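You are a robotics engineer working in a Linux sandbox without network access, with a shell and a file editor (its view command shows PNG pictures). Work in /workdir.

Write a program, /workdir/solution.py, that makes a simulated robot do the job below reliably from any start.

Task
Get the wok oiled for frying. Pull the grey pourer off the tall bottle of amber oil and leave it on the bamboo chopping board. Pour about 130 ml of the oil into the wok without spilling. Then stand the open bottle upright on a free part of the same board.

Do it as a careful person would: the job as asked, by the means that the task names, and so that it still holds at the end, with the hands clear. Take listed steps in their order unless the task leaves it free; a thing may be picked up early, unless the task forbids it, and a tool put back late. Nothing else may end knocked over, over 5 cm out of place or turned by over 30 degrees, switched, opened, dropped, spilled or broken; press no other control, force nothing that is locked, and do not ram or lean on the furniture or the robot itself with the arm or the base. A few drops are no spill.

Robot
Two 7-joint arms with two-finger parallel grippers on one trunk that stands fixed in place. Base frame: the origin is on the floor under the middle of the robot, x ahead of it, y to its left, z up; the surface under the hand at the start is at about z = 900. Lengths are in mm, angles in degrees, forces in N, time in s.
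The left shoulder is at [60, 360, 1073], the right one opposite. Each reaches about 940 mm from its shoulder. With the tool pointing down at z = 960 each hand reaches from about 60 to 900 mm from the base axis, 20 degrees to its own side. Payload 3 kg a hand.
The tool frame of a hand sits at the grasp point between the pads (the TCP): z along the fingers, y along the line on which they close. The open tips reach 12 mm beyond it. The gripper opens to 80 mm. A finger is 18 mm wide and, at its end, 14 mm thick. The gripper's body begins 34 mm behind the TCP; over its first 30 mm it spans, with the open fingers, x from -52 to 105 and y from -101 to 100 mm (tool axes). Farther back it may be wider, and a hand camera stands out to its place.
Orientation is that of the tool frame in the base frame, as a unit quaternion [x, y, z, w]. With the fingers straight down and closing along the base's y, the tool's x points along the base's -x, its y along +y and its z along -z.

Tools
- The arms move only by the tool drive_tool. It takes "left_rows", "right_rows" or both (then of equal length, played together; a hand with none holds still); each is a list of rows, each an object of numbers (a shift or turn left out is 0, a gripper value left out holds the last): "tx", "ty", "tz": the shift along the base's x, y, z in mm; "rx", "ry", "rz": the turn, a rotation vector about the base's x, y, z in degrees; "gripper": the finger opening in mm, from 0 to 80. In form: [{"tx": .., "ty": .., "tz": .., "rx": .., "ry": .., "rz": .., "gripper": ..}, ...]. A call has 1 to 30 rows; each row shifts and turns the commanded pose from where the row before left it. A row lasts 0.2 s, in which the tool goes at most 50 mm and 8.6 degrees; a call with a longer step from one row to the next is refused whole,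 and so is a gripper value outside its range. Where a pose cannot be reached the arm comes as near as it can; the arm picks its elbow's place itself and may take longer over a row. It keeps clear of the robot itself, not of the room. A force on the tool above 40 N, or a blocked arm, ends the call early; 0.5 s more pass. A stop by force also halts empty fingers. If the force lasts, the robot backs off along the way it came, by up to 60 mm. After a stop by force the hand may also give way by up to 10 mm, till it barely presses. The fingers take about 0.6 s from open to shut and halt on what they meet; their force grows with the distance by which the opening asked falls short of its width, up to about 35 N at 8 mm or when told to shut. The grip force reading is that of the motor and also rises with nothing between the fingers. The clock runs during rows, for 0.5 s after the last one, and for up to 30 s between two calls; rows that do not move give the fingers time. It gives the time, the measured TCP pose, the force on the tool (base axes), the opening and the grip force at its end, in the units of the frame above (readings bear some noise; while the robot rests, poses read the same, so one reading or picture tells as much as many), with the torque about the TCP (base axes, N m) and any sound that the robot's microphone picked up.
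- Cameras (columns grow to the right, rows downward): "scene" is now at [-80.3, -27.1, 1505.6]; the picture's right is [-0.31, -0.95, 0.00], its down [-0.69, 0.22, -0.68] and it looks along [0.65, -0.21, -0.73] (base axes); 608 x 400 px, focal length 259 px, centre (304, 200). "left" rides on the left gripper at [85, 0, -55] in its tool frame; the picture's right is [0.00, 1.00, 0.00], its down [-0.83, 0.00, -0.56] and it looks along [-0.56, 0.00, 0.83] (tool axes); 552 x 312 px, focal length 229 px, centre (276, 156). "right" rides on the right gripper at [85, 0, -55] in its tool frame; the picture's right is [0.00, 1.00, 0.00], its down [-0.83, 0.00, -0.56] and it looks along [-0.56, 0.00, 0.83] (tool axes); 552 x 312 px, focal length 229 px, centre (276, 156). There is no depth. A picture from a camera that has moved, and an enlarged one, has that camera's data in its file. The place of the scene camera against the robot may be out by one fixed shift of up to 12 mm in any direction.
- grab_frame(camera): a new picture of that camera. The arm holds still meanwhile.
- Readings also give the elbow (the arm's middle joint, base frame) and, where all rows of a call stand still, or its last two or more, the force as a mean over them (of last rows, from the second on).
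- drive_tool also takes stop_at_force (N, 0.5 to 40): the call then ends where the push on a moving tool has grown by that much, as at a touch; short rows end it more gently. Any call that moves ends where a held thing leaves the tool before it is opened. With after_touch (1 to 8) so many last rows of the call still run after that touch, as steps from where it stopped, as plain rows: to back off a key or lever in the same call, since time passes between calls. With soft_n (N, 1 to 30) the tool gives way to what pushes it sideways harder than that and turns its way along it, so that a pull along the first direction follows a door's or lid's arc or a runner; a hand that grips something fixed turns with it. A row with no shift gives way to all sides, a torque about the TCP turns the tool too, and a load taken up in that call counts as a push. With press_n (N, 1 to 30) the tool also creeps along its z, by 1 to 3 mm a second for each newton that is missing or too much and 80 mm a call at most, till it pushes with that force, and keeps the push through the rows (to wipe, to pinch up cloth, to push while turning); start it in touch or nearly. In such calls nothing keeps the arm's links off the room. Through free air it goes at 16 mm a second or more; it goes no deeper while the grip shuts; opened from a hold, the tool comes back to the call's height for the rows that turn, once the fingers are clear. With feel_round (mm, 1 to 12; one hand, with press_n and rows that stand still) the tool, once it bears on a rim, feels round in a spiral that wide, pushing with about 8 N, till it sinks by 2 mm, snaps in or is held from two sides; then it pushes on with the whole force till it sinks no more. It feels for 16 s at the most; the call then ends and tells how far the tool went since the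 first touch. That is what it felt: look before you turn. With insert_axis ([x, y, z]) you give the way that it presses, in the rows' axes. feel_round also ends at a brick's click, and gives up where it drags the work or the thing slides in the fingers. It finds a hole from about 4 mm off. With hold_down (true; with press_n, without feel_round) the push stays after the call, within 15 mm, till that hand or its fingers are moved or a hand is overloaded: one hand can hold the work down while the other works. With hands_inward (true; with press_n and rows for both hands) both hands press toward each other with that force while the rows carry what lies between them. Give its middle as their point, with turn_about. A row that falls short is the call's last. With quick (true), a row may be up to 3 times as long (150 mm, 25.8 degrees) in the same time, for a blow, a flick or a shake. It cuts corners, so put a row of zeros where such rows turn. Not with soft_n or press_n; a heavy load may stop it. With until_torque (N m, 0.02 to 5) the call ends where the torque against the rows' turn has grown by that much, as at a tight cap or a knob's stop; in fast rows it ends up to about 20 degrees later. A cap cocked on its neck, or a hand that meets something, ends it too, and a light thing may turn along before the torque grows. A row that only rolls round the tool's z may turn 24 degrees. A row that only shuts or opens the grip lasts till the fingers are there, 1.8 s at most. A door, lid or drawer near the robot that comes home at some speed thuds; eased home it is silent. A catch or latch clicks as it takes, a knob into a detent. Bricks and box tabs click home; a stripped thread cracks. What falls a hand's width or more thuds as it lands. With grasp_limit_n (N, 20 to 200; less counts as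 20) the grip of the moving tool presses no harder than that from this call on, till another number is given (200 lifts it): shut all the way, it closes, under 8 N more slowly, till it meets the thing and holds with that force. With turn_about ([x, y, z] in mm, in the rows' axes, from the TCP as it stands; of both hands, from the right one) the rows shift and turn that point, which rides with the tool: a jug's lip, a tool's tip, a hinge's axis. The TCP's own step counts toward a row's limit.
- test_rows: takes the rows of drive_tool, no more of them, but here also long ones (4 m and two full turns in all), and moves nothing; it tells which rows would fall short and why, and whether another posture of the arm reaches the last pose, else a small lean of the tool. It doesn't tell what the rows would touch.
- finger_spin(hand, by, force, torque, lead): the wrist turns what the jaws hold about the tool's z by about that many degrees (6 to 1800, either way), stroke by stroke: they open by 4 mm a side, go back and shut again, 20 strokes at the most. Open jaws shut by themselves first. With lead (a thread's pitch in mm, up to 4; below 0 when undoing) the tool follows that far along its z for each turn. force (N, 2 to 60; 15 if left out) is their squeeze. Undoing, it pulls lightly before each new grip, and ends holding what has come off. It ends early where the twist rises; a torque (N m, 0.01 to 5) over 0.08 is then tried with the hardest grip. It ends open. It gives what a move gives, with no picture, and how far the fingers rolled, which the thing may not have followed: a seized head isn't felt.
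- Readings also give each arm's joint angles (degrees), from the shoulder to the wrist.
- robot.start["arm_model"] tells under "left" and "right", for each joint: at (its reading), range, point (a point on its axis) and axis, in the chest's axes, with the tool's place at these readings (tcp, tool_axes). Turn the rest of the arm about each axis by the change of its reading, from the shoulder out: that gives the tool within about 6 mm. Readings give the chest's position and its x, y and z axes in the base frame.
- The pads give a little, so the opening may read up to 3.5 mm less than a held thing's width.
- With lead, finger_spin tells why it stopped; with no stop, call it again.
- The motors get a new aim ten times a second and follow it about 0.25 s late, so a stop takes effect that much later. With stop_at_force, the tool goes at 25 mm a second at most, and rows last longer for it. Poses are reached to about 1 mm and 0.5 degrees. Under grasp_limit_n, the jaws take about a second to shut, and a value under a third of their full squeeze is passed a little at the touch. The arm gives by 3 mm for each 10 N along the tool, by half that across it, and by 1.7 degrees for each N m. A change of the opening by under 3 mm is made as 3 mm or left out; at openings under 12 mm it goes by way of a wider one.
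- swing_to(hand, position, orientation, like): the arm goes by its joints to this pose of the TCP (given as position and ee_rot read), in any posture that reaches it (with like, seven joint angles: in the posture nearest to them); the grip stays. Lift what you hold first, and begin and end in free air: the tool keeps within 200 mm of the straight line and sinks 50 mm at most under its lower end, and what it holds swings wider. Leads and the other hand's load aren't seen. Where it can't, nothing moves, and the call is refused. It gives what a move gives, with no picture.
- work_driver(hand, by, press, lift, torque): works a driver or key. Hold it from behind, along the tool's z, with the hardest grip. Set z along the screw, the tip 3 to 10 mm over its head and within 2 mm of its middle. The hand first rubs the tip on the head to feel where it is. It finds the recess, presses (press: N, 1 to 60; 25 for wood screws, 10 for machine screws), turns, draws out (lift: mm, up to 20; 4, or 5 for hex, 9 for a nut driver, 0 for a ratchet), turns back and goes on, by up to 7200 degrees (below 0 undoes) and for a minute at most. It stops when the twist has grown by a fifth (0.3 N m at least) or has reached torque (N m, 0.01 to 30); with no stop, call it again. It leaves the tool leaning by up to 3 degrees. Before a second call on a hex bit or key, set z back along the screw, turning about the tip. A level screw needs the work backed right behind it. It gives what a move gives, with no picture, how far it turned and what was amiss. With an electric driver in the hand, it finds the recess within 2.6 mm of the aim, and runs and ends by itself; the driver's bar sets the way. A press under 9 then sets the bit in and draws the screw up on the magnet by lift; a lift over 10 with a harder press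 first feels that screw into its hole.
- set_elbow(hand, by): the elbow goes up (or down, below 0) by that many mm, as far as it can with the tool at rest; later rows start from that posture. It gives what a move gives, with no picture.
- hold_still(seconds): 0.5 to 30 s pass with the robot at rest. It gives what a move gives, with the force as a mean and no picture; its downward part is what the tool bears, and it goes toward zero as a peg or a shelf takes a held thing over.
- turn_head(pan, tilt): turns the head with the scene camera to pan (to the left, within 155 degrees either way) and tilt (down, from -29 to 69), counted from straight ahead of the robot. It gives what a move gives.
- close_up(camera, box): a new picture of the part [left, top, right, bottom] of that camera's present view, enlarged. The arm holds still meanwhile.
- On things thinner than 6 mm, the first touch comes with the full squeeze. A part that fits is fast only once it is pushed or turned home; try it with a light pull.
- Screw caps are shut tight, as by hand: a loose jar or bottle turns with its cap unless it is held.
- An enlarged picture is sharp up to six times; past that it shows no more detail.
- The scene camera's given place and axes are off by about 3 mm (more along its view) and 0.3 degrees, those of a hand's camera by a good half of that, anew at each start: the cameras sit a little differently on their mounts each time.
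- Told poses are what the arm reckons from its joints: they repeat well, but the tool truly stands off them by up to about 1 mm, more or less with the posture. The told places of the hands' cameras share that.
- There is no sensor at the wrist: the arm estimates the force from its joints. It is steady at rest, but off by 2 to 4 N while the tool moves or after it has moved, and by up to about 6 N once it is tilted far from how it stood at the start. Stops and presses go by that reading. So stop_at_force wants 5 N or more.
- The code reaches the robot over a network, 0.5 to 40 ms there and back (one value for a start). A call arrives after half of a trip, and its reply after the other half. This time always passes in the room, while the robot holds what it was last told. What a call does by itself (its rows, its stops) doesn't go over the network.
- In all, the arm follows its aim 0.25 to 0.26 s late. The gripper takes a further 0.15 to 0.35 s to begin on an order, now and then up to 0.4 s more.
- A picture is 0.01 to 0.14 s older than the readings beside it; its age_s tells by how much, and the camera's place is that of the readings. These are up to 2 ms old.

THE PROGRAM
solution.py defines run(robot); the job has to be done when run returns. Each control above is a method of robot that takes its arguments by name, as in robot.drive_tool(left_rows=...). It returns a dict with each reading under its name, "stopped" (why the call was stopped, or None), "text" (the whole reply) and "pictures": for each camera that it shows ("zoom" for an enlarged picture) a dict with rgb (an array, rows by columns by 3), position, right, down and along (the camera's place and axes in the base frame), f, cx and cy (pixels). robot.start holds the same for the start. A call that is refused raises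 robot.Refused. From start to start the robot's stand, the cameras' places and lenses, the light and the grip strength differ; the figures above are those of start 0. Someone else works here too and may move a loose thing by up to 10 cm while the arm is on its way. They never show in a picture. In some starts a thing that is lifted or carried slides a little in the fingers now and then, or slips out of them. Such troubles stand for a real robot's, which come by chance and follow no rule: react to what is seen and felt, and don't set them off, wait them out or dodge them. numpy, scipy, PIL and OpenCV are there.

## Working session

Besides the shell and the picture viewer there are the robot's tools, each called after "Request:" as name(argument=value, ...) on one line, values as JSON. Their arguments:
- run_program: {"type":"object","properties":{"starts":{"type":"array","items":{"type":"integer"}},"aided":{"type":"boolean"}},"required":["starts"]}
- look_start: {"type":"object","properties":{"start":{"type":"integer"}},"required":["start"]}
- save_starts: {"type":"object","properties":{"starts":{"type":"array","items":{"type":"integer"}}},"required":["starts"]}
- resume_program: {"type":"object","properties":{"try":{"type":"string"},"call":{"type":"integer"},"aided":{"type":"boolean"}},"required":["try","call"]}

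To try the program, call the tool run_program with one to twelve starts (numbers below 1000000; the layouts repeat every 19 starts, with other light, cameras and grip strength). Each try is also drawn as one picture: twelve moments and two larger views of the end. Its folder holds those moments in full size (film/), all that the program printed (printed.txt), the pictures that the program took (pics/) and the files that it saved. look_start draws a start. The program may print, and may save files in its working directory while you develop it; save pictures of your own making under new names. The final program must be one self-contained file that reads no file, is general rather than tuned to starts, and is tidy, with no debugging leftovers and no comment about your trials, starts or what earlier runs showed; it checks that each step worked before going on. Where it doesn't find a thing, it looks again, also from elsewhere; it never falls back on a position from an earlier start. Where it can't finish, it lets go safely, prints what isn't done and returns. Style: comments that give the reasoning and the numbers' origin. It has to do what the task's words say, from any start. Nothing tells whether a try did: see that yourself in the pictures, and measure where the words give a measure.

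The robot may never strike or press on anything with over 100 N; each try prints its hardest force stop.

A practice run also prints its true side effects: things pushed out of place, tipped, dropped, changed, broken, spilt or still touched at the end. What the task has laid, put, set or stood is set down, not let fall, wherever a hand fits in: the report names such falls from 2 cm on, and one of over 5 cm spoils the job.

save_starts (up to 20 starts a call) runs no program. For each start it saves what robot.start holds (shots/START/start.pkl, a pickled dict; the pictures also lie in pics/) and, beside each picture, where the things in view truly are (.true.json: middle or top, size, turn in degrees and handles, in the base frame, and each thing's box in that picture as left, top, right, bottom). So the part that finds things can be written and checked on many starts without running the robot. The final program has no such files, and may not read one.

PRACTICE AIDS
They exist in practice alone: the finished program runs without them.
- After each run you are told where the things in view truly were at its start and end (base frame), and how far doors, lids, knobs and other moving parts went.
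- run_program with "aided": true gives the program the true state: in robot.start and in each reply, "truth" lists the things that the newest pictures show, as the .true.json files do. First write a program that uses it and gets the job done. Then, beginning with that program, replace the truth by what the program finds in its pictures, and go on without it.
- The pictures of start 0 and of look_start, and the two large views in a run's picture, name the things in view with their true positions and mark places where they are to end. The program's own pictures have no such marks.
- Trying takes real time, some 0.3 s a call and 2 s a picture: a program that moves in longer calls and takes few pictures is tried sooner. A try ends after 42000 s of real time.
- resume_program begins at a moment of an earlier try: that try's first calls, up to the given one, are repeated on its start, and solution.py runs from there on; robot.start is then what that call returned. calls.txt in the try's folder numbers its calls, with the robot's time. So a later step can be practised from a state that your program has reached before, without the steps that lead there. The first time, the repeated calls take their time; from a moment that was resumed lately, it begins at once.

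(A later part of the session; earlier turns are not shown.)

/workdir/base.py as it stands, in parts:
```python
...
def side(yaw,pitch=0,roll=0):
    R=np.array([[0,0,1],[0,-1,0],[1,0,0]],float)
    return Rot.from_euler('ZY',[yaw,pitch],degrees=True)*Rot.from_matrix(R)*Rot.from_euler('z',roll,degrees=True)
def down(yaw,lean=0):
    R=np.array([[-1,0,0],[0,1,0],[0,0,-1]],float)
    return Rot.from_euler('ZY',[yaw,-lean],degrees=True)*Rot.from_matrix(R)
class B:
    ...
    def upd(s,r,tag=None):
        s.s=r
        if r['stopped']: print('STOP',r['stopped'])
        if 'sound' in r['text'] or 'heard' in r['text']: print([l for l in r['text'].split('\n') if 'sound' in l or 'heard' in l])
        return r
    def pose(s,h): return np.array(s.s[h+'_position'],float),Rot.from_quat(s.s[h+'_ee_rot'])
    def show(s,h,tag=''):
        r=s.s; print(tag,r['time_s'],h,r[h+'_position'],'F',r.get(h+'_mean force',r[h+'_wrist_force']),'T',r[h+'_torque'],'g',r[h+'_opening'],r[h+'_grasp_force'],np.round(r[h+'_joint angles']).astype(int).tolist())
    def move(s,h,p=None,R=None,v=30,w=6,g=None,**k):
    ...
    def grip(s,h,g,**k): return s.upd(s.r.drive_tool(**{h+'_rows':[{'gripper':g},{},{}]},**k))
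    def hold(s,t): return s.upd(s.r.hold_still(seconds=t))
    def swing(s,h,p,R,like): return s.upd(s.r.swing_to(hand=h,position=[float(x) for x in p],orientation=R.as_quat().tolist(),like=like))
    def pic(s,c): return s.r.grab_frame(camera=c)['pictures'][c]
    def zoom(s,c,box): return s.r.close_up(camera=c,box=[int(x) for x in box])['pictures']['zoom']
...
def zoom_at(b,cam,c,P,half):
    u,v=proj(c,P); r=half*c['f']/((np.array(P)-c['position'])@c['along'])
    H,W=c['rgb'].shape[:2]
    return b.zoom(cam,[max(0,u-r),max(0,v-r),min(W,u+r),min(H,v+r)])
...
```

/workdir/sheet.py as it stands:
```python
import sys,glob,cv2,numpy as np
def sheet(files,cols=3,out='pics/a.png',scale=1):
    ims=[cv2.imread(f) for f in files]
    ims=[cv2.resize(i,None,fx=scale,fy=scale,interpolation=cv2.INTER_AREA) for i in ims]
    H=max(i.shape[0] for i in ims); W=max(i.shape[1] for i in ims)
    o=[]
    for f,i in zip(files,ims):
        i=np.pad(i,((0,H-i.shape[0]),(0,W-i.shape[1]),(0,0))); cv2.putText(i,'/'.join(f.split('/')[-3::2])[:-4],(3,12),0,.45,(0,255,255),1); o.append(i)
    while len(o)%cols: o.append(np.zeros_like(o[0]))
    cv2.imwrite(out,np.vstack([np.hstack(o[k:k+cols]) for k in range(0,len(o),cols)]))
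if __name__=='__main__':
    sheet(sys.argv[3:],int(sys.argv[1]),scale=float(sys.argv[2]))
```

View /workdir/pics/a.png

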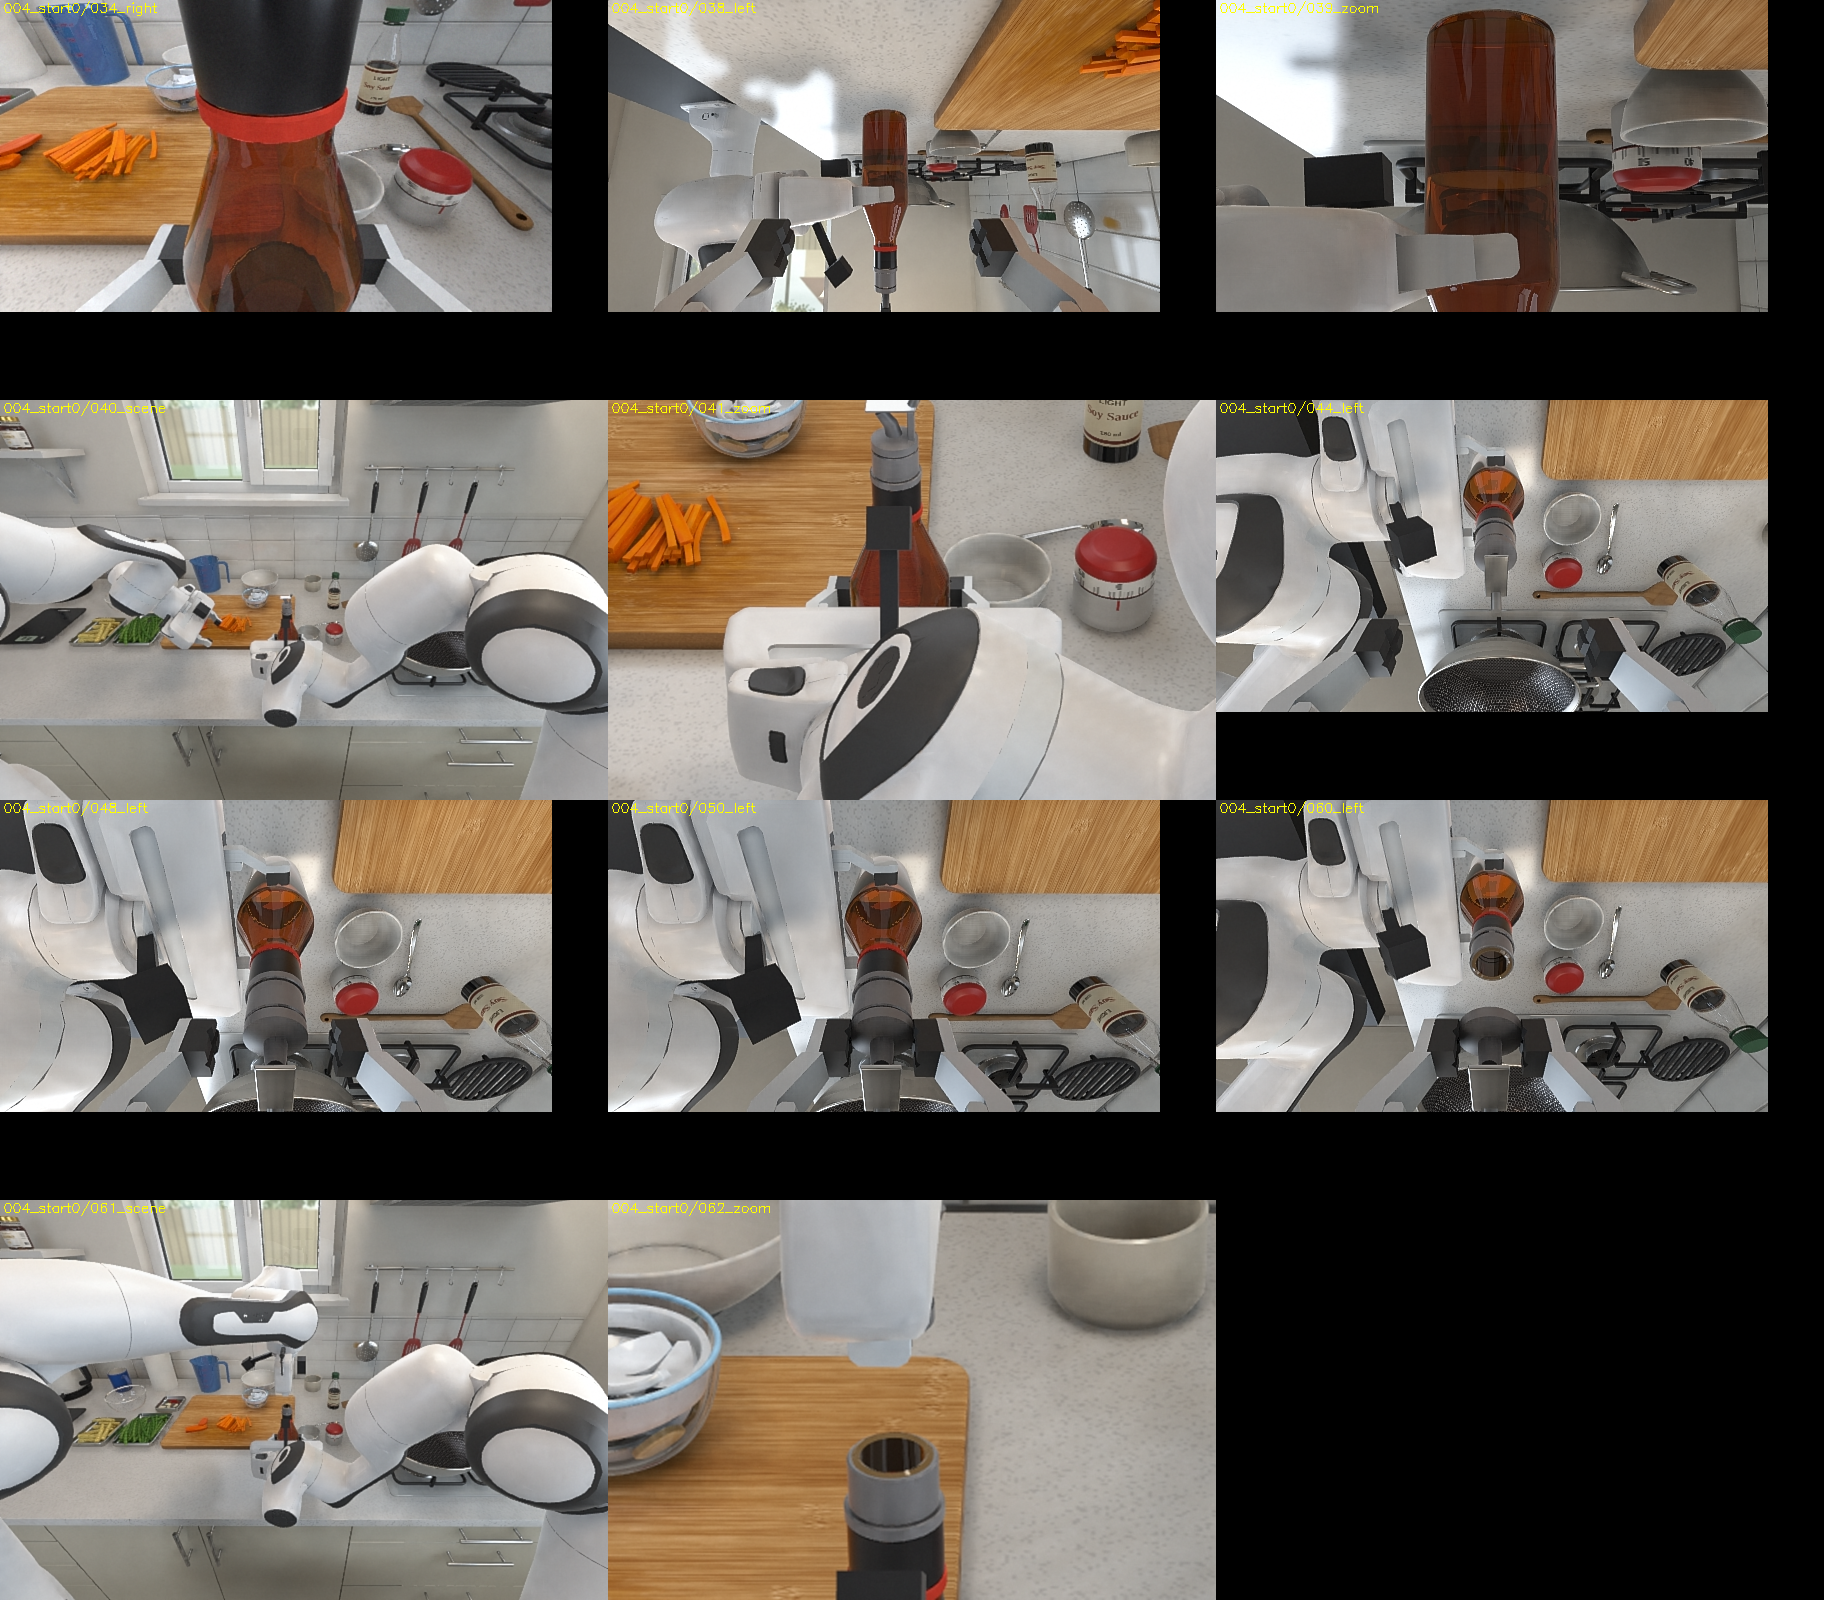

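```bash
cd /workdir; cat base.py - > solution.py <<'E'
def run(robot):
    b=B(robot)
    b.move('left',[560,300,1200],v=40)
    b.move('left',[645,420,1000],v=40); b.show('left')
    c=b.pic('left')
    b.move('left',[645,420,945],v=20); b.show('left')
    b.move('left',[645,420,920],v=3,stop_at_force=6); b.show('left')
    b.hold(1); b.show('left')
    b.grip('left',60)
    b.move('left',[645,420,1000],v=20); b.show('left')
    c=b.pic('left')
    b.move('left',[500,400,1250],v=45); b.show('left')
    b.move('right',[540,40,1170],v=20); b.show('right')
    yaw=-25; lat=Rot.from_euler('z',yaw,degrees=True).apply([0,1,0])
    P=np.array([560,-390,1160])+lat*135
    b.move('right',P,side(yaw,5),v=25); b.show('right')
    b.hold(2); b.show('right')
    c=b.pic('right'); c=b.pic('scene')
    def roll(a,w=4):
        R=b.pose('right')[1]; v=R.apply([0,0,1])*a
        n=int(np.ceil(abs(a)/w))
        b.upd(robot.drive_tool(right_rows=[dict(zip(['rx','ry','rz'],(v/n).tolist()))]*n))
    t=0
    for a in [20,20,20,-20,-20,-20,20,20,20,-60,60]:
        roll(a); t+=a; b.hold(2); b.show('right',str(t))
    for i in range(6):
        b.hold(5); b.show('right',str(t))
    c=b.pic('right'); c=b.pic('scene')
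E
```

```text
(no output)
```

Request:
resume_program(try="004_start0", call=49)

```text
start 0: the program ran to its end; ended at 164 s after 45 calls; force stops 0; side effects: oil bottle tipped; oil bottle is still touched; picture: runs/005_start0/film.png
truly, at the start (base frame, mm): oil bottle middle [840.0, -50.0, 1013.0], turned -90.0 degrees; wok middle [490.0, -421.0, 1016.0], turned -148.0 degrees; bamboo chopping board middle [780.0, 260.0, 909.0], turned -90.0 degrees; pourer lid middle [840.0, -55.0, 1156.0], turned to -0.0 degrees (shut 0.0, open 75.0); oil pourer middle [840.0, -50.0, 1140.0], turned -90.0 degrees; dial middle [660.0, -115.0, 948.0], turned to 0.0 degrees (shut 0.0, open 355.0); kitchen timer middle [660.0, -115.0, 917.0], turned -90.0 degrees; bottle cap middle [880.0, -135.0, 1053.0], turned -100.0 degrees
truly, at the end (base frame, mm): oil bottle middle [620.0, -268.0, 1157.0], turned -119.0 degrees; wok middle [490.0, -421.0, 1016.0], turned -148.0 degrees; bamboo chopping board middle [780.0, 260.0, 909.0], turned -90.0 degrees; dial middle [660.0, -115.0, 948.0], turned to 0.0 degrees (shut 0.0, open 355.0); kitchen timer middle [660.0, -115.0, 917.0], turned -90.0 degrees; wooden spatula middle [775.0, -205.0, 906.0], turned 1.0 degrees; bottle cap middle [880.0, -135.0, 1053.0], turned -100.0 degrees; teaspoon middle [745.0, -80.0, 907.0], turned -86.0 degrees; pourer lid middle [646.0, 414.0, 947.0], turned to -0.0 degrees (shut 0.0, open 75.0); dip dish middle [660.0, -25.0, 920.0], turned -90.0 degrees; soy sauce bottle middle [880.0, -135.0, 979.0], turned -100.0 degrees; oil pourer middle [645.0, 419.0, 931.0], turned -80.0 degrees; carrot slice middle [707.0, 386.0, 925.0], turned 92.0 degrees; carrot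 slice middle [705.0, 387.0, 920.0], turned 92.0 degrees; green bean middle [673.0, 549.0, 920.0], turned 18.0 degrees; green bean middle [673.0, 557.0, 921.0], turned 16.0 degrees
truly, parts that move: pourer lid turns from 0 (shut) to 75 (open) degrees: -0 at the start, -0 to -0 on the way, -0 at the end; dial turns from 0 (shut) to 355 (open) degrees: 0 at the start, 0 to 0 on the way, 0 at the end
, -0.1, -3.3] T [-0.01, 0.2, 0.04] g 63.6 35.2 [35, -2, 14, 127, -111, 54, -51]
 78.8 right [616.5, -267.0, 1158.7] F [-0.8, -0.5, -3.3] T [0.09, 0.24, 0.19] g 63.6 35.1 [19, -13, 0, 139, -117, 51, -46]
 81.3 right [617.0, -267.0, 1158.8] F [-0.72, -0.16, -4.47] T [0.03, 0.12, 0.15] g 63.6 35.2 [19, -13, 0, 139, -117, 51, -46]
20 85.4 right [617.0, -267.1, 1158.7] F [0.84, -0.41, -2.14] T [0.02, 0.31, 0.14] g 63.6 34.8 [20, -13, -1, 139, -118, 52, -26]
40 89.5 right [617.0, -267.3, 1158.8] F [0.73, -1.14, -1.72] T [-0.02, 0.34, 0.21] g 63.6 35.2 [21, -13, -2, 139, -117, 51, -6]
60 93.7 right [617.7, -266.9, 1158.6] F [-0.57, -0.21, -1.43] T [-0.07, 0.54, 0.14] g 63.6 35.4 [22, -13, -2, 139, -118, 52, 14]
40 97.9 right [617.5, -267.2, 1158.8] F [0.26, -1.57, -2.14] T [-0.06, 0.31, 0.25] g 63.6 34.7 [20, -13, -1, 139, -117, 51, -6]
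20 101.9 right [617.3, -267.4, 1158.6] F [-0.91, 0.28, -1.9] T [0.05, 0.39, 0.08] g 63.6 35.4 [19, -13, 0, 139, -117, 51, -26]
0 106.0 right [617.0, -267.5, 1158.4] F [1.71, -1.9, -2.09] T [0.18, 0.42, 0.17] g 63.6 34.7 [18, -13, 1, 139, -117, 51, -46]
20 110.0 right [617.2, -267.6, 1157.9] F [0.98, -1.48, -3.21] T [0.09, 0.24, 0.23] g 63.6 35.0 [19, -13, 0, 139, -117, 51, -26]
40 114.2 right [617.2, -267.1, 1158.4] F [0.87, -2.48, -1.67] T [0.09, 0.36, 0.23] g 63.6 35.0 [23, -13, -3, 139, -117, 52, -6]
60 118.2 right [617.0, -267.1, 1158.4] F [-0.22, -1.26, -2.45] T [-0.02, 0.34, 0.2] g 63.6 34.7 [23, -13, -4, 139, -118, 52, 14]
0 124.3 right [617.2, -267.1, 1158.8] F [1.08, -1.35, -3.43] T [0.09, 0.12, 0.11] g 63.6 35.0 [20, -13, 0, 139, -117, 52, -46]
60 130.3 right [617.5, -267.0, 1158.7] F [0.4, 0.12, -1.37] T [0.07, 0.59, -0.05] g 63.6 35.3 [22, -13, -2, 139, -117, 52, 14]
60 135.8 right [617.5, -267.0, 1158.7] F [0.45, 0.13, -1.33] T [0.05, 0.59, -0.05] g 63.6 35.0 [22, -13, -2, 139, -117, 52, 14]
60 141.4 right [617.5, -267.0, 1158.7] F [0.47, 0.13, -1.33] T [0.06, 0.59, -0.05] g 63.6 35.0 [22, -13, -2, 139, -117, 52, 14]
60 146.9 right [617.5, -267.0, 1158.7] F [0.45, 0.13, -1.33] T [0.07, 0.59, -0.05] g 63.6 35.4 [22, -13, -2, 139, -117, 52, 14]
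60 152.4 right [617.5, -267.0, 1158.7] F [0.43, 0.09, -1.33] T [0.07, 0.59, -0.05] g 63.6 35.4 [22, -13, -2, 139, -117, 52, 14]
60 157.9 right [617.5, -267.0, 1158.7] F [0.4, 0.08, -1.31] T [0.06, 0.59, -0.06] g 63.6 34.8 [22, -13, -2, 139, -117, 52, 14]
60 163.5 right [617.5, -267.0, 1158.7] F [0.39, 0.09, -1.3] T [0.06, 0.59, -0.05] g 63.6 35.1 [22, -13, -2, 139, -117, 52, 14]
```

```bash
cd /workdir; head -9 runs/005_start0/printed.txt; cat runs/005_start0/calls.txt | tail -8; python3 sheet.py 3 1 $(ls runs/005_start0/pics/*.png | grep -v 000_)
```

```text
 63.0 left [645.2, 420.3, 999.9] F [-0.5, -1.7, -1.6] T [0.07, 0.01, 0.15] g 26.5 34.9 [16, 12, -23, 115, 6, 54, -100]
 64.2 left [645.2, 420.1, 945.5] F [-1.0, -0.9, -0.4] T [0.1, 0.07, 0.1] g 26.5 35.5 [15, 17, -21, 118, 8, 47, -101]
STOP stopped in row 8 (left hand): the force on the tool changed by as much as was asked; the commanded pose now lies on the row's line, as far along as the tool got
 66.2 left [645.1, 420.2, 931.3] F [1.5, 0.7, -0.9] T [-0.07, 0.16, 0.04] g 26.5 34.8 [14, 18, -21, 118, 9, 46, -102]
 67.7 left [645.1, 420.1, 931.3] F [1.32, 0.71, -1.02] T [-0.08, 0.16, 0.04] g 26.5 34.9 [14, 18, -21, 118, 9, 46, -102]
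 70.6 left [644.7, 419.6, 1000.0] F [0.0, -1.6, -1.1] T [0.1, 0.02, 0.04] g 60.5 0.0 [15, 12, -22, 115, 5, 54, -99]
 73.3 left [500.1, 399.7, 1249.5] F [0.6, -1.1, -2.5] T [-0.06, 0.19, -0.02] g 60.5 0.0 [16, -22, -17, 114, -6, 87, -90]
 75.7 right [540.4, 39.1, 1171.1] F [1.0, -0.1, -3.3] T [-0.01, 0.2, 0.04] g 63.6 35.2 [35, -2, 14, 127, -111, 54, -51]
 78.8 right [616.5, -267.0, 1158.7] F [-0.8, -0.5, -3.3] T [0.09, 0.24, 0.19] g 63.6 35.1 [19, -13, 0, 139, -117, 51, -46]
87 135.8 s hold_still
88 141.4 s hold_still
89 146.9 s hold_still
90 152.4 s hold_still
91 157.9 s hold_still
92 163.5 s hold_still
93 163.5 s grab_frame
94 163.5 s grab_frame
```

View /workdir/pics/a.png

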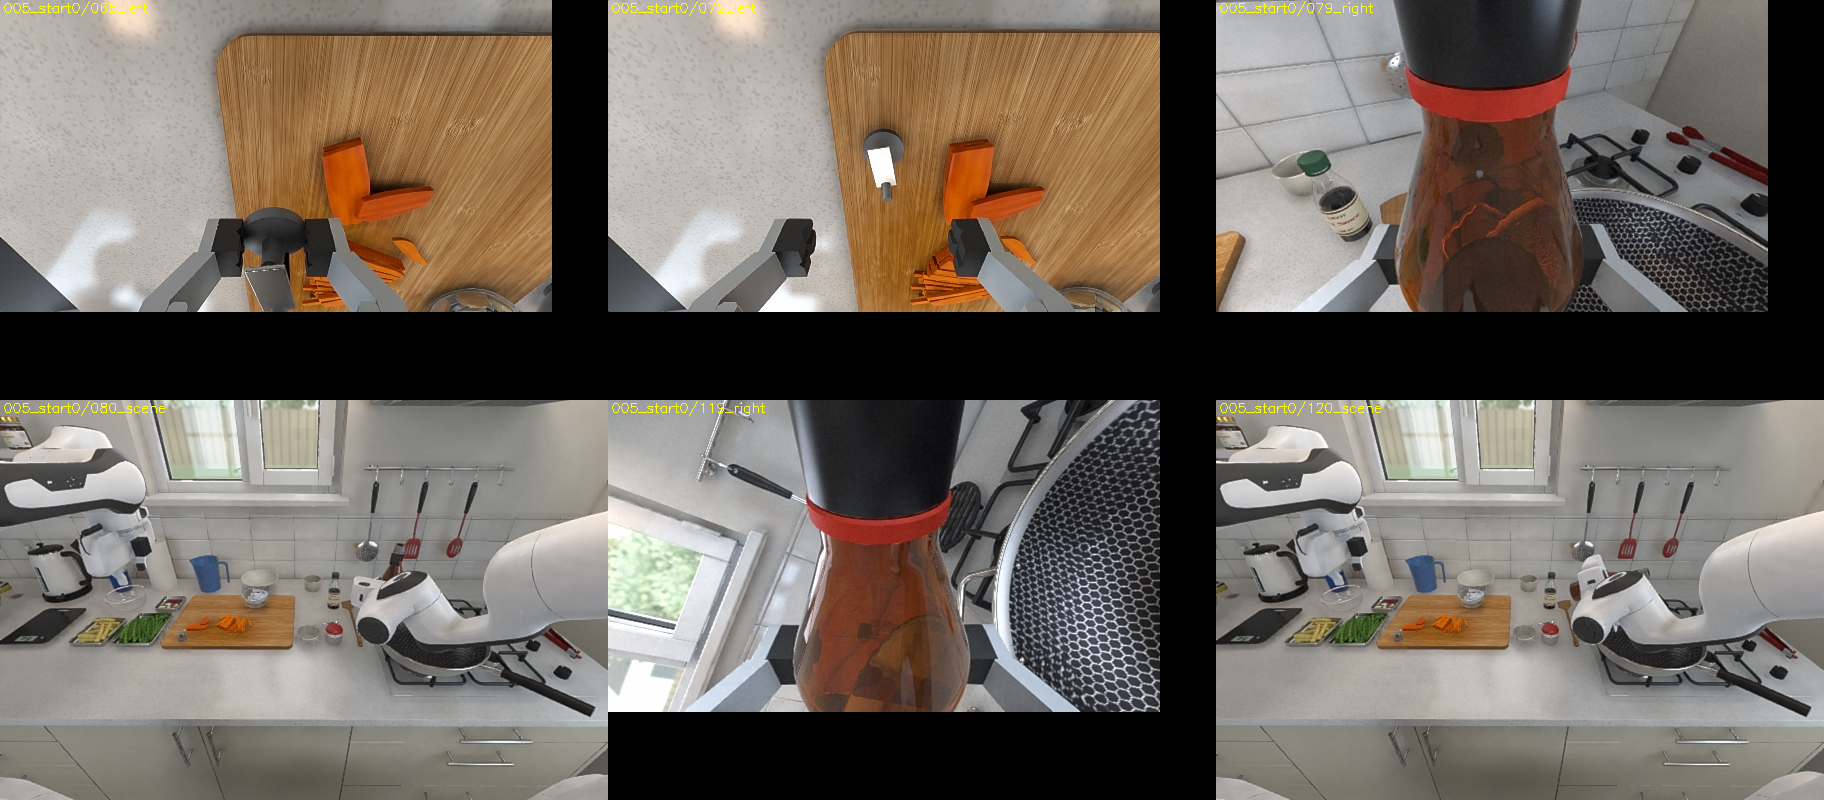

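```bash
cd /workdir; cat base.py - > solution.py <<'E'
def run(robot):
    b=B(robot)
    def roll(a,w=4):
        R=b.pose('right')[1]; v=R.apply([0,0,1])*a
        n=int(np.ceil(abs(a)/w))
        b.upd(robot.drive_tool(right_rows=[dict(zip(['rx','ry','rz'],(v/n).tolist()))]*n))
    b.move('left',[740,60,1230],down(-110,35),v=45); b.show('left')
    c=b.pic('left')
    t=60
    for a in [14,4,3,3,3,3,3]:
        roll(a); t+=a
        up=b.pose('right')[1].apply([np.cos(np.radians(5)),0,-np.sin(np.radians(5))])
        F=[b.s['right_wrist_force'][2]]; t0=b.s['time_s']
        zoom_at(b,'left',c,[590,-340,1110],170)
        for i in range(8):
            b.hold(.5); F.append(b.s['right_mean force'][2])
        print(t,round(np.degrees(np.arccos(up[2])),1),np.round(F,2),round(b.s['time_s']-t0,1))
        if t in (84,93): b.pic('right')
    roll(-t,8); b.hold(1)
    b.pic('right')
    zoom_at(b,'left',c,[590,-340,1110],170)
E
```

```text
(no output)
```

Request:
resume_program(try="005_start0", call=86)

```text
start 0: the program ran to its end; ended at 200 s after 78 calls; force stops 0; side effects: oil bottle is still touched; picture: runs/006_start0/film.png
truly, at the start (base frame, mm): oil bottle middle [840.0, -50.0, 1013.0], turned -90.0 degrees; wok middle [490.0, -421.0, 1016.0], turned -148.0 degrees; bamboo chopping board middle [780.0, 260.0, 909.0], turned -90.0 degrees; pourer lid middle [840.0, -55.0, 1156.0], turned to -0.0 degrees (shut 0.0, open 75.0); oil pourer middle [840.0, -50.0, 1140.0], turned -90.0 degrees; dial middle [660.0, -115.0, 948.0], turned to 0.0 degrees (shut 0.0, open 355.0); kitchen timer middle [660.0, -115.0, 917.0], turned -90.0 degrees; bottle cap middle [880.0, -135.0, 1053.0], turned -100.0 degrees
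truly, at the end (base frame, mm): oil bottle middle [619.0, -268.0, 1159.0], turned -115.0 degrees; wok middle [490.0, -421.0, 1016.0], turned -148.0 degrees; bamboo chopping board middle [780.0, 260.0, 909.0], turned -90.0 degrees; dial middle [660.0, -115.0, 948.0], turned to 0.0 degrees (shut 0.0, open 355.0); kitchen timer middle [660.0, -115.0, 917.0], turned -90.0 degrees; wooden spatula middle [775.0, -205.0, 906.0], turned 1.0 degrees; bottle cap middle [880.0, -135.0, 1053.0], turned -100.0 degrees; onion ring middle [873.0, 187.0, 956.0], turned -90.0 degrees; teaspoon middle [745.0, -80.0, 907.0], turned -86.0 degrees; carrot stick middle [730.0, 234.0, 932.0], turned 26.0 degrees; dip dish middle [660.0, -25.0, 920.0], turned -90.0 degrees; glass bowl middle [873.0, 195.0, 943.0], turned -90.0 degrees; soy sauce bottle middle [880.0, -135.0, 979.0], turned -100.0 degrees; carrot stick middle [724.0, 271.0, 931.0], turned -12.0 degrees; carrot stick middle [734.0, 287.0, 931.0], turned -19.0 degrees
truly, parts that move: pourer lid turns from 0 (shut) to 75 (open) degrees: -0 at the start, -0 to -0 on the way, -0 at the end; dial turns from 0 (shut) to 355 (open) degrees: 0 at the start, 0 to 0 on the way, 0 at the end
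 132.2 left [727.2, 77.1, 1230.3] F [0.2, -1.6, -2.6] T [-0.09, 0.22, -0.1] g 60.5 0.0 [14, 47, -4, 29, 37, 106, -88]
74 73.8 [-1.5  -1.99 -1.97 -1.98 -1.98 -1.98 -1.98 -1.97 -1.98] 8.2
78 77.5 [-1.8  -1.75 -1.73 -1.74 -1.75 -1.75 -1.75 -1.75 -1.74] 8.2
81 80.4 [-2.8  -2.35 -2.35 -2.34 -2.35 -2.35 -2.34 -2.34 -2.34] 8.2
84 83.6 [-1.6  -1.63 -1.62 -1.6  -1.61 -1.61 -1.61 -1.61 -1.61] 8.2
87 86.6 [-1.4  -1.41 -1.4  -1.38 -1.37 -1.37 -1.36 -1.36 -1.35] 8.2
90 89.6 [-2.3  -1.84 -1.77 -1.72 -1.7  -1.66 -1.65 -1.65 -1.66] 8.2
93 92.2 [-2.   -1.98 -1.9  -1.84 -1.78 -1.76 -1.71 -1.69 -1.66] 8.2
```

```bash
cd /workdir; ls runs; cat runs/006_start0/printed.txt; python3 sheet.py 4 .8 $(ls runs/006_start0/pics/*.png | grep -v 000_)
```

```text
002_start0
003_start0
004_start0
005_start0
006_start0
 132.2 left [727.2, 77.1, 1230.3] F [0.2, -1.6, -2.6] T [-0.09, 0.22, -0.1] g 60.5 0.0 [14, 47, -4, 29, 37, 106, -88]
74 73.8 [-1.5  -1.99 -1.97 -1.98 -1.98 -1.98 -1.98 -1.97 -1.98] 8.2
78 77.5 [-1.8  -1.75 -1.73 -1.74 -1.75 -1.75 -1.75 -1.75 -1.74] 8.2
81 80.4 [-2.8  -2.35 -2.35 -2.34 -2.35 -2.35 -2.34 -2.34 -2.34] 8.2
84 83.6 [-1.6  -1.63 -1.62 -1.6  -1.61 -1.61 -1.61 -1.61 -1.61] 8.2
87 86.6 [-1.4  -1.41 -1.4  -1.38 -1.37 -1.37 -1.36 -1.36 -1.35] 8.2
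90 89.6 [-2.3  -1.84 -1.77 -1.72 -1.7  -1.66 -1.65 -1.65 -1.66] 8.2
93 92.2 [-2.   -1.98 -1.9  -1.84 -1.78 -1.76 -1.71 -1.69 -1.66] 8.2
```

View /workdir/pics/a.png

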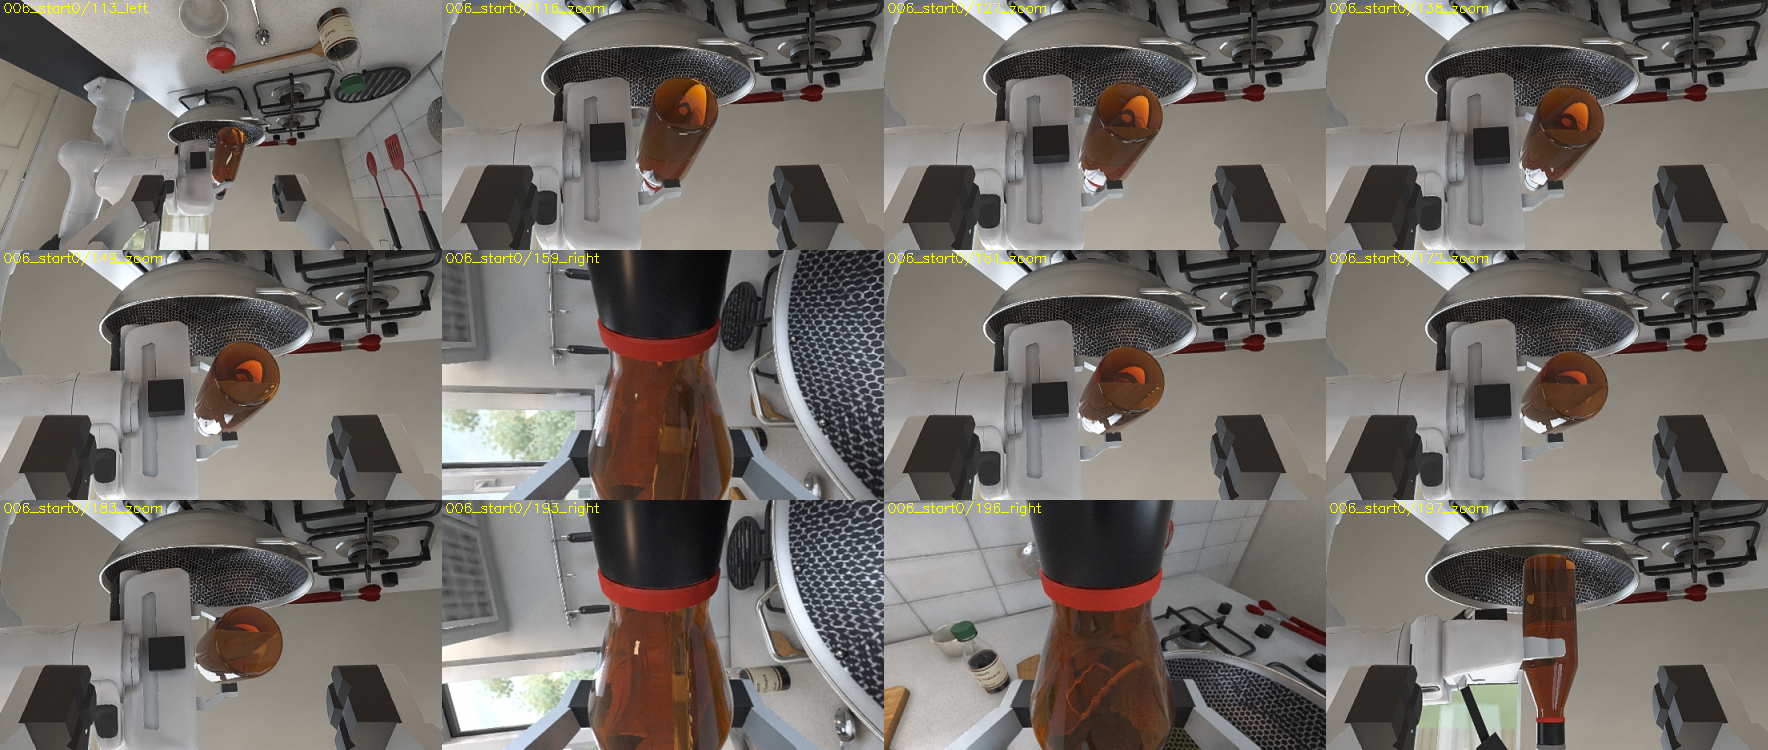

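```bash
cd /workdir; cat base.py - > solution.py <<'E'
def run(robot):
    b=B(robot); T={}
    def note(r):
        for t in r.get('truth',[]):
            o=T.get(t['name'])
            if o and t['name'] in ('wok','bamboo chopping board','kitchen timer','soy sauce bottle','dip dish','glass bowl') and np.linalg.norm(np.subtract(o['centre'],t['centre']))>3: print('MOVED',t['name'],o['centre'],t['centre'],b.s.get('time_s'))
            T[t['name']]=t
    def look(c):
        r=robot.grab_frame(camera=c); note(r); return r['pictures'][c]
    def rel(h,n,tag):
        look(h); p,R=b.pose(h); t=T[n]
        print(tag,b.s['time_s'],n,'in tool',R.inv().apply(np.array(t['centre'])-p).round(1),'tilt',t['tilt'],'yaw',t['yaw'],'g',b.s[h+'_opening'])
    note(robot.start)
    bt=np.array(T['oil bottle']['centre']); print('bottle',bt)
    b.move('left',[450,380,1330],v=45)
    b.upd(robot.turn_head(pan=0,tilt=32))
    b.swing('right',[bt[0]-230,bt[1],1200],side(0,5),[15,30,19,100,-138,49,-42])
    for dx,z in [(230,1200),(120,1110),(55,1015),(55,1015)]:
        b.move('right',[bt[0]-dx,bt[1],z]); look('right')
        n=np.array(T['oil bottle']['centre'])
        if np.linalg.norm(n-bt)>2: print('MOVED bottle',n-bt,T['oil bottle']['yaw'],b.s['time_s'],dx)
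        bt=n
    b.move('right',[bt[0]-1,bt[1],1005],v=10)
    b.grip('right',0); rel('right','oil bottle','grip')
    b.move('right',b.pose('right')[0]+[0,0,75],v=15); rel('right','oil bottle','lift')
    bd=np.array(T['bamboo chopping board']['centre'])
    st=bd[:2]+[-240,-220]
    b.move('right',[*st,1080],v=25); rel('right','oil bottle','carry')
    if b.s['right_opening']<55: print('LOST',T['oil bottle']); return
    b.move('right',[*st,1025],v=20)
    b.move('right',[*st,990],v=4,stop_at_force=6); rel('right','oil bottle','down')
    b.grip('right',80); look('right'); bt=np.array(T['oil bottle']['centre'])
    b.move('right',[bt[0]-1,bt[1],1005],v=10)
    b.grip('right',0); rel('right','oil bottle','regrip')
    def level():
        b.move('left',[st[0],st[1]+260,1200],down(-90),v=45)
        b.move('left',[st[0],st[1]+200,1070],down(-90,30),v=40)
        c=look('left'); zoom_at(b,'left',c,[*st,965],75)
        b.move('left',[st[0],st[1]+260,1220],down(-90),v=45)
    level()
    b.move('left',[*st,1200],down(-90),v=40); look('left')
    P=np.array(T['oil pourer']['centre'])
    b.move('left',[P[0],P[1],1170],v=15,g=50); look('left')
    b.move('left',P,v=10); look('left')
    b.grip('left',0)
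    b.move('left',b.pose('left')[0]+[0,0,20],v=2); b.show('left')
    b.move('left',b.pose('left')[0]+[0,0,30],v=15); rel('left','oil pourer','pulled')
    sp=bd[:2]+[20,175]
    b.move('left',[*sp,1190],v=40); rel('left','oil pourer','carry')
    b.move('left',[*sp,945],v=30); rel('left','oil pourer','low')
    b.move('left',[*sp,920],v=3,stop_at_force=6)
    b.grip('left',50)
    b.move('left',[*sp,1030],v=20); look('left'); print(T['oil pourer'])
    b.move('left',[500,400,1250],v=45)
    b.move('right',[*st,1160],v=20); rel('right','oil bottle','lift2')
    yaw=-25; lat=Rot.from_euler('z',yaw,degrees=True).apply([0,1,0])
    w=np.array(T['wok']['centre'][:2])+[70,35]
    b.move('right',np.array([*w,1160])+lat*135,side(yaw,5),v=25); rel('right','oil bottle','wok')
    def roll(a,w=4):
        R=b.pose('right')[1]; v=R.apply([0,0,1])*a
        n=int(np.ceil(abs(a)/w))
        b.upd(robot.drive_tool(right_rows=[dict(zip(['rx','ry','rz'],(v/n).tolist()))]*n))
    def watch(n,lim=9):
        up=b.pose('right')[1].apply([np.cos(np.radians(5)),0,-np.sin(np.radians(5))]); F=[]; t0=b.s['time_s']
        for i in range(n):
            b.hold(.5); F.append(b.s['right_mean force'][2])
            if F[-1]-F[0]>lim: break
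        print('W',round(np.degrees(np.arccos(up[2])),1),t0,b.s['time_s'],np.round(F,2).tolist())
        return F
    roll(66,6); t=66
    while t<100:
        F=watch(4)
        if F[-1]-F[0]>.05: break
        roll(3); t+=3
    roll(8); t+=8; watch(25,1.0)
    roll(-t,8); rel('right','oil bottle','poured')
    b.move('right',[*st,1160],side(0,5),v=25)
    b.move('right',[*st,1030],v=20)
    b.move('right',[*st,990],v=4,stop_at_force=6); rel('right','oil bottle','down')
    level()
    b.move('left',[500,400,1250],v=45)
    b.move('right',[*st,1090],v=20)
    sp=bd[:2]+[-85,-150]
    b.move('right',[*sp,1090],side(10,5),v=25)
    b.move('right',[*sp,1045],v=20)
    b.move('right',[*sp,1005],v=4,stop_at_force=6); rel('right','oil bottle','board')
    b.grip('right',80)
    p,R=b.pose('right'); b.move('right',p-R.apply([0,0,90]),v=15); look('right')
    b.move('right',b.pose('right')[0]+[-40,-40,150],v=30); look('right'); look('scene')
E
```

```text
(no output)
```

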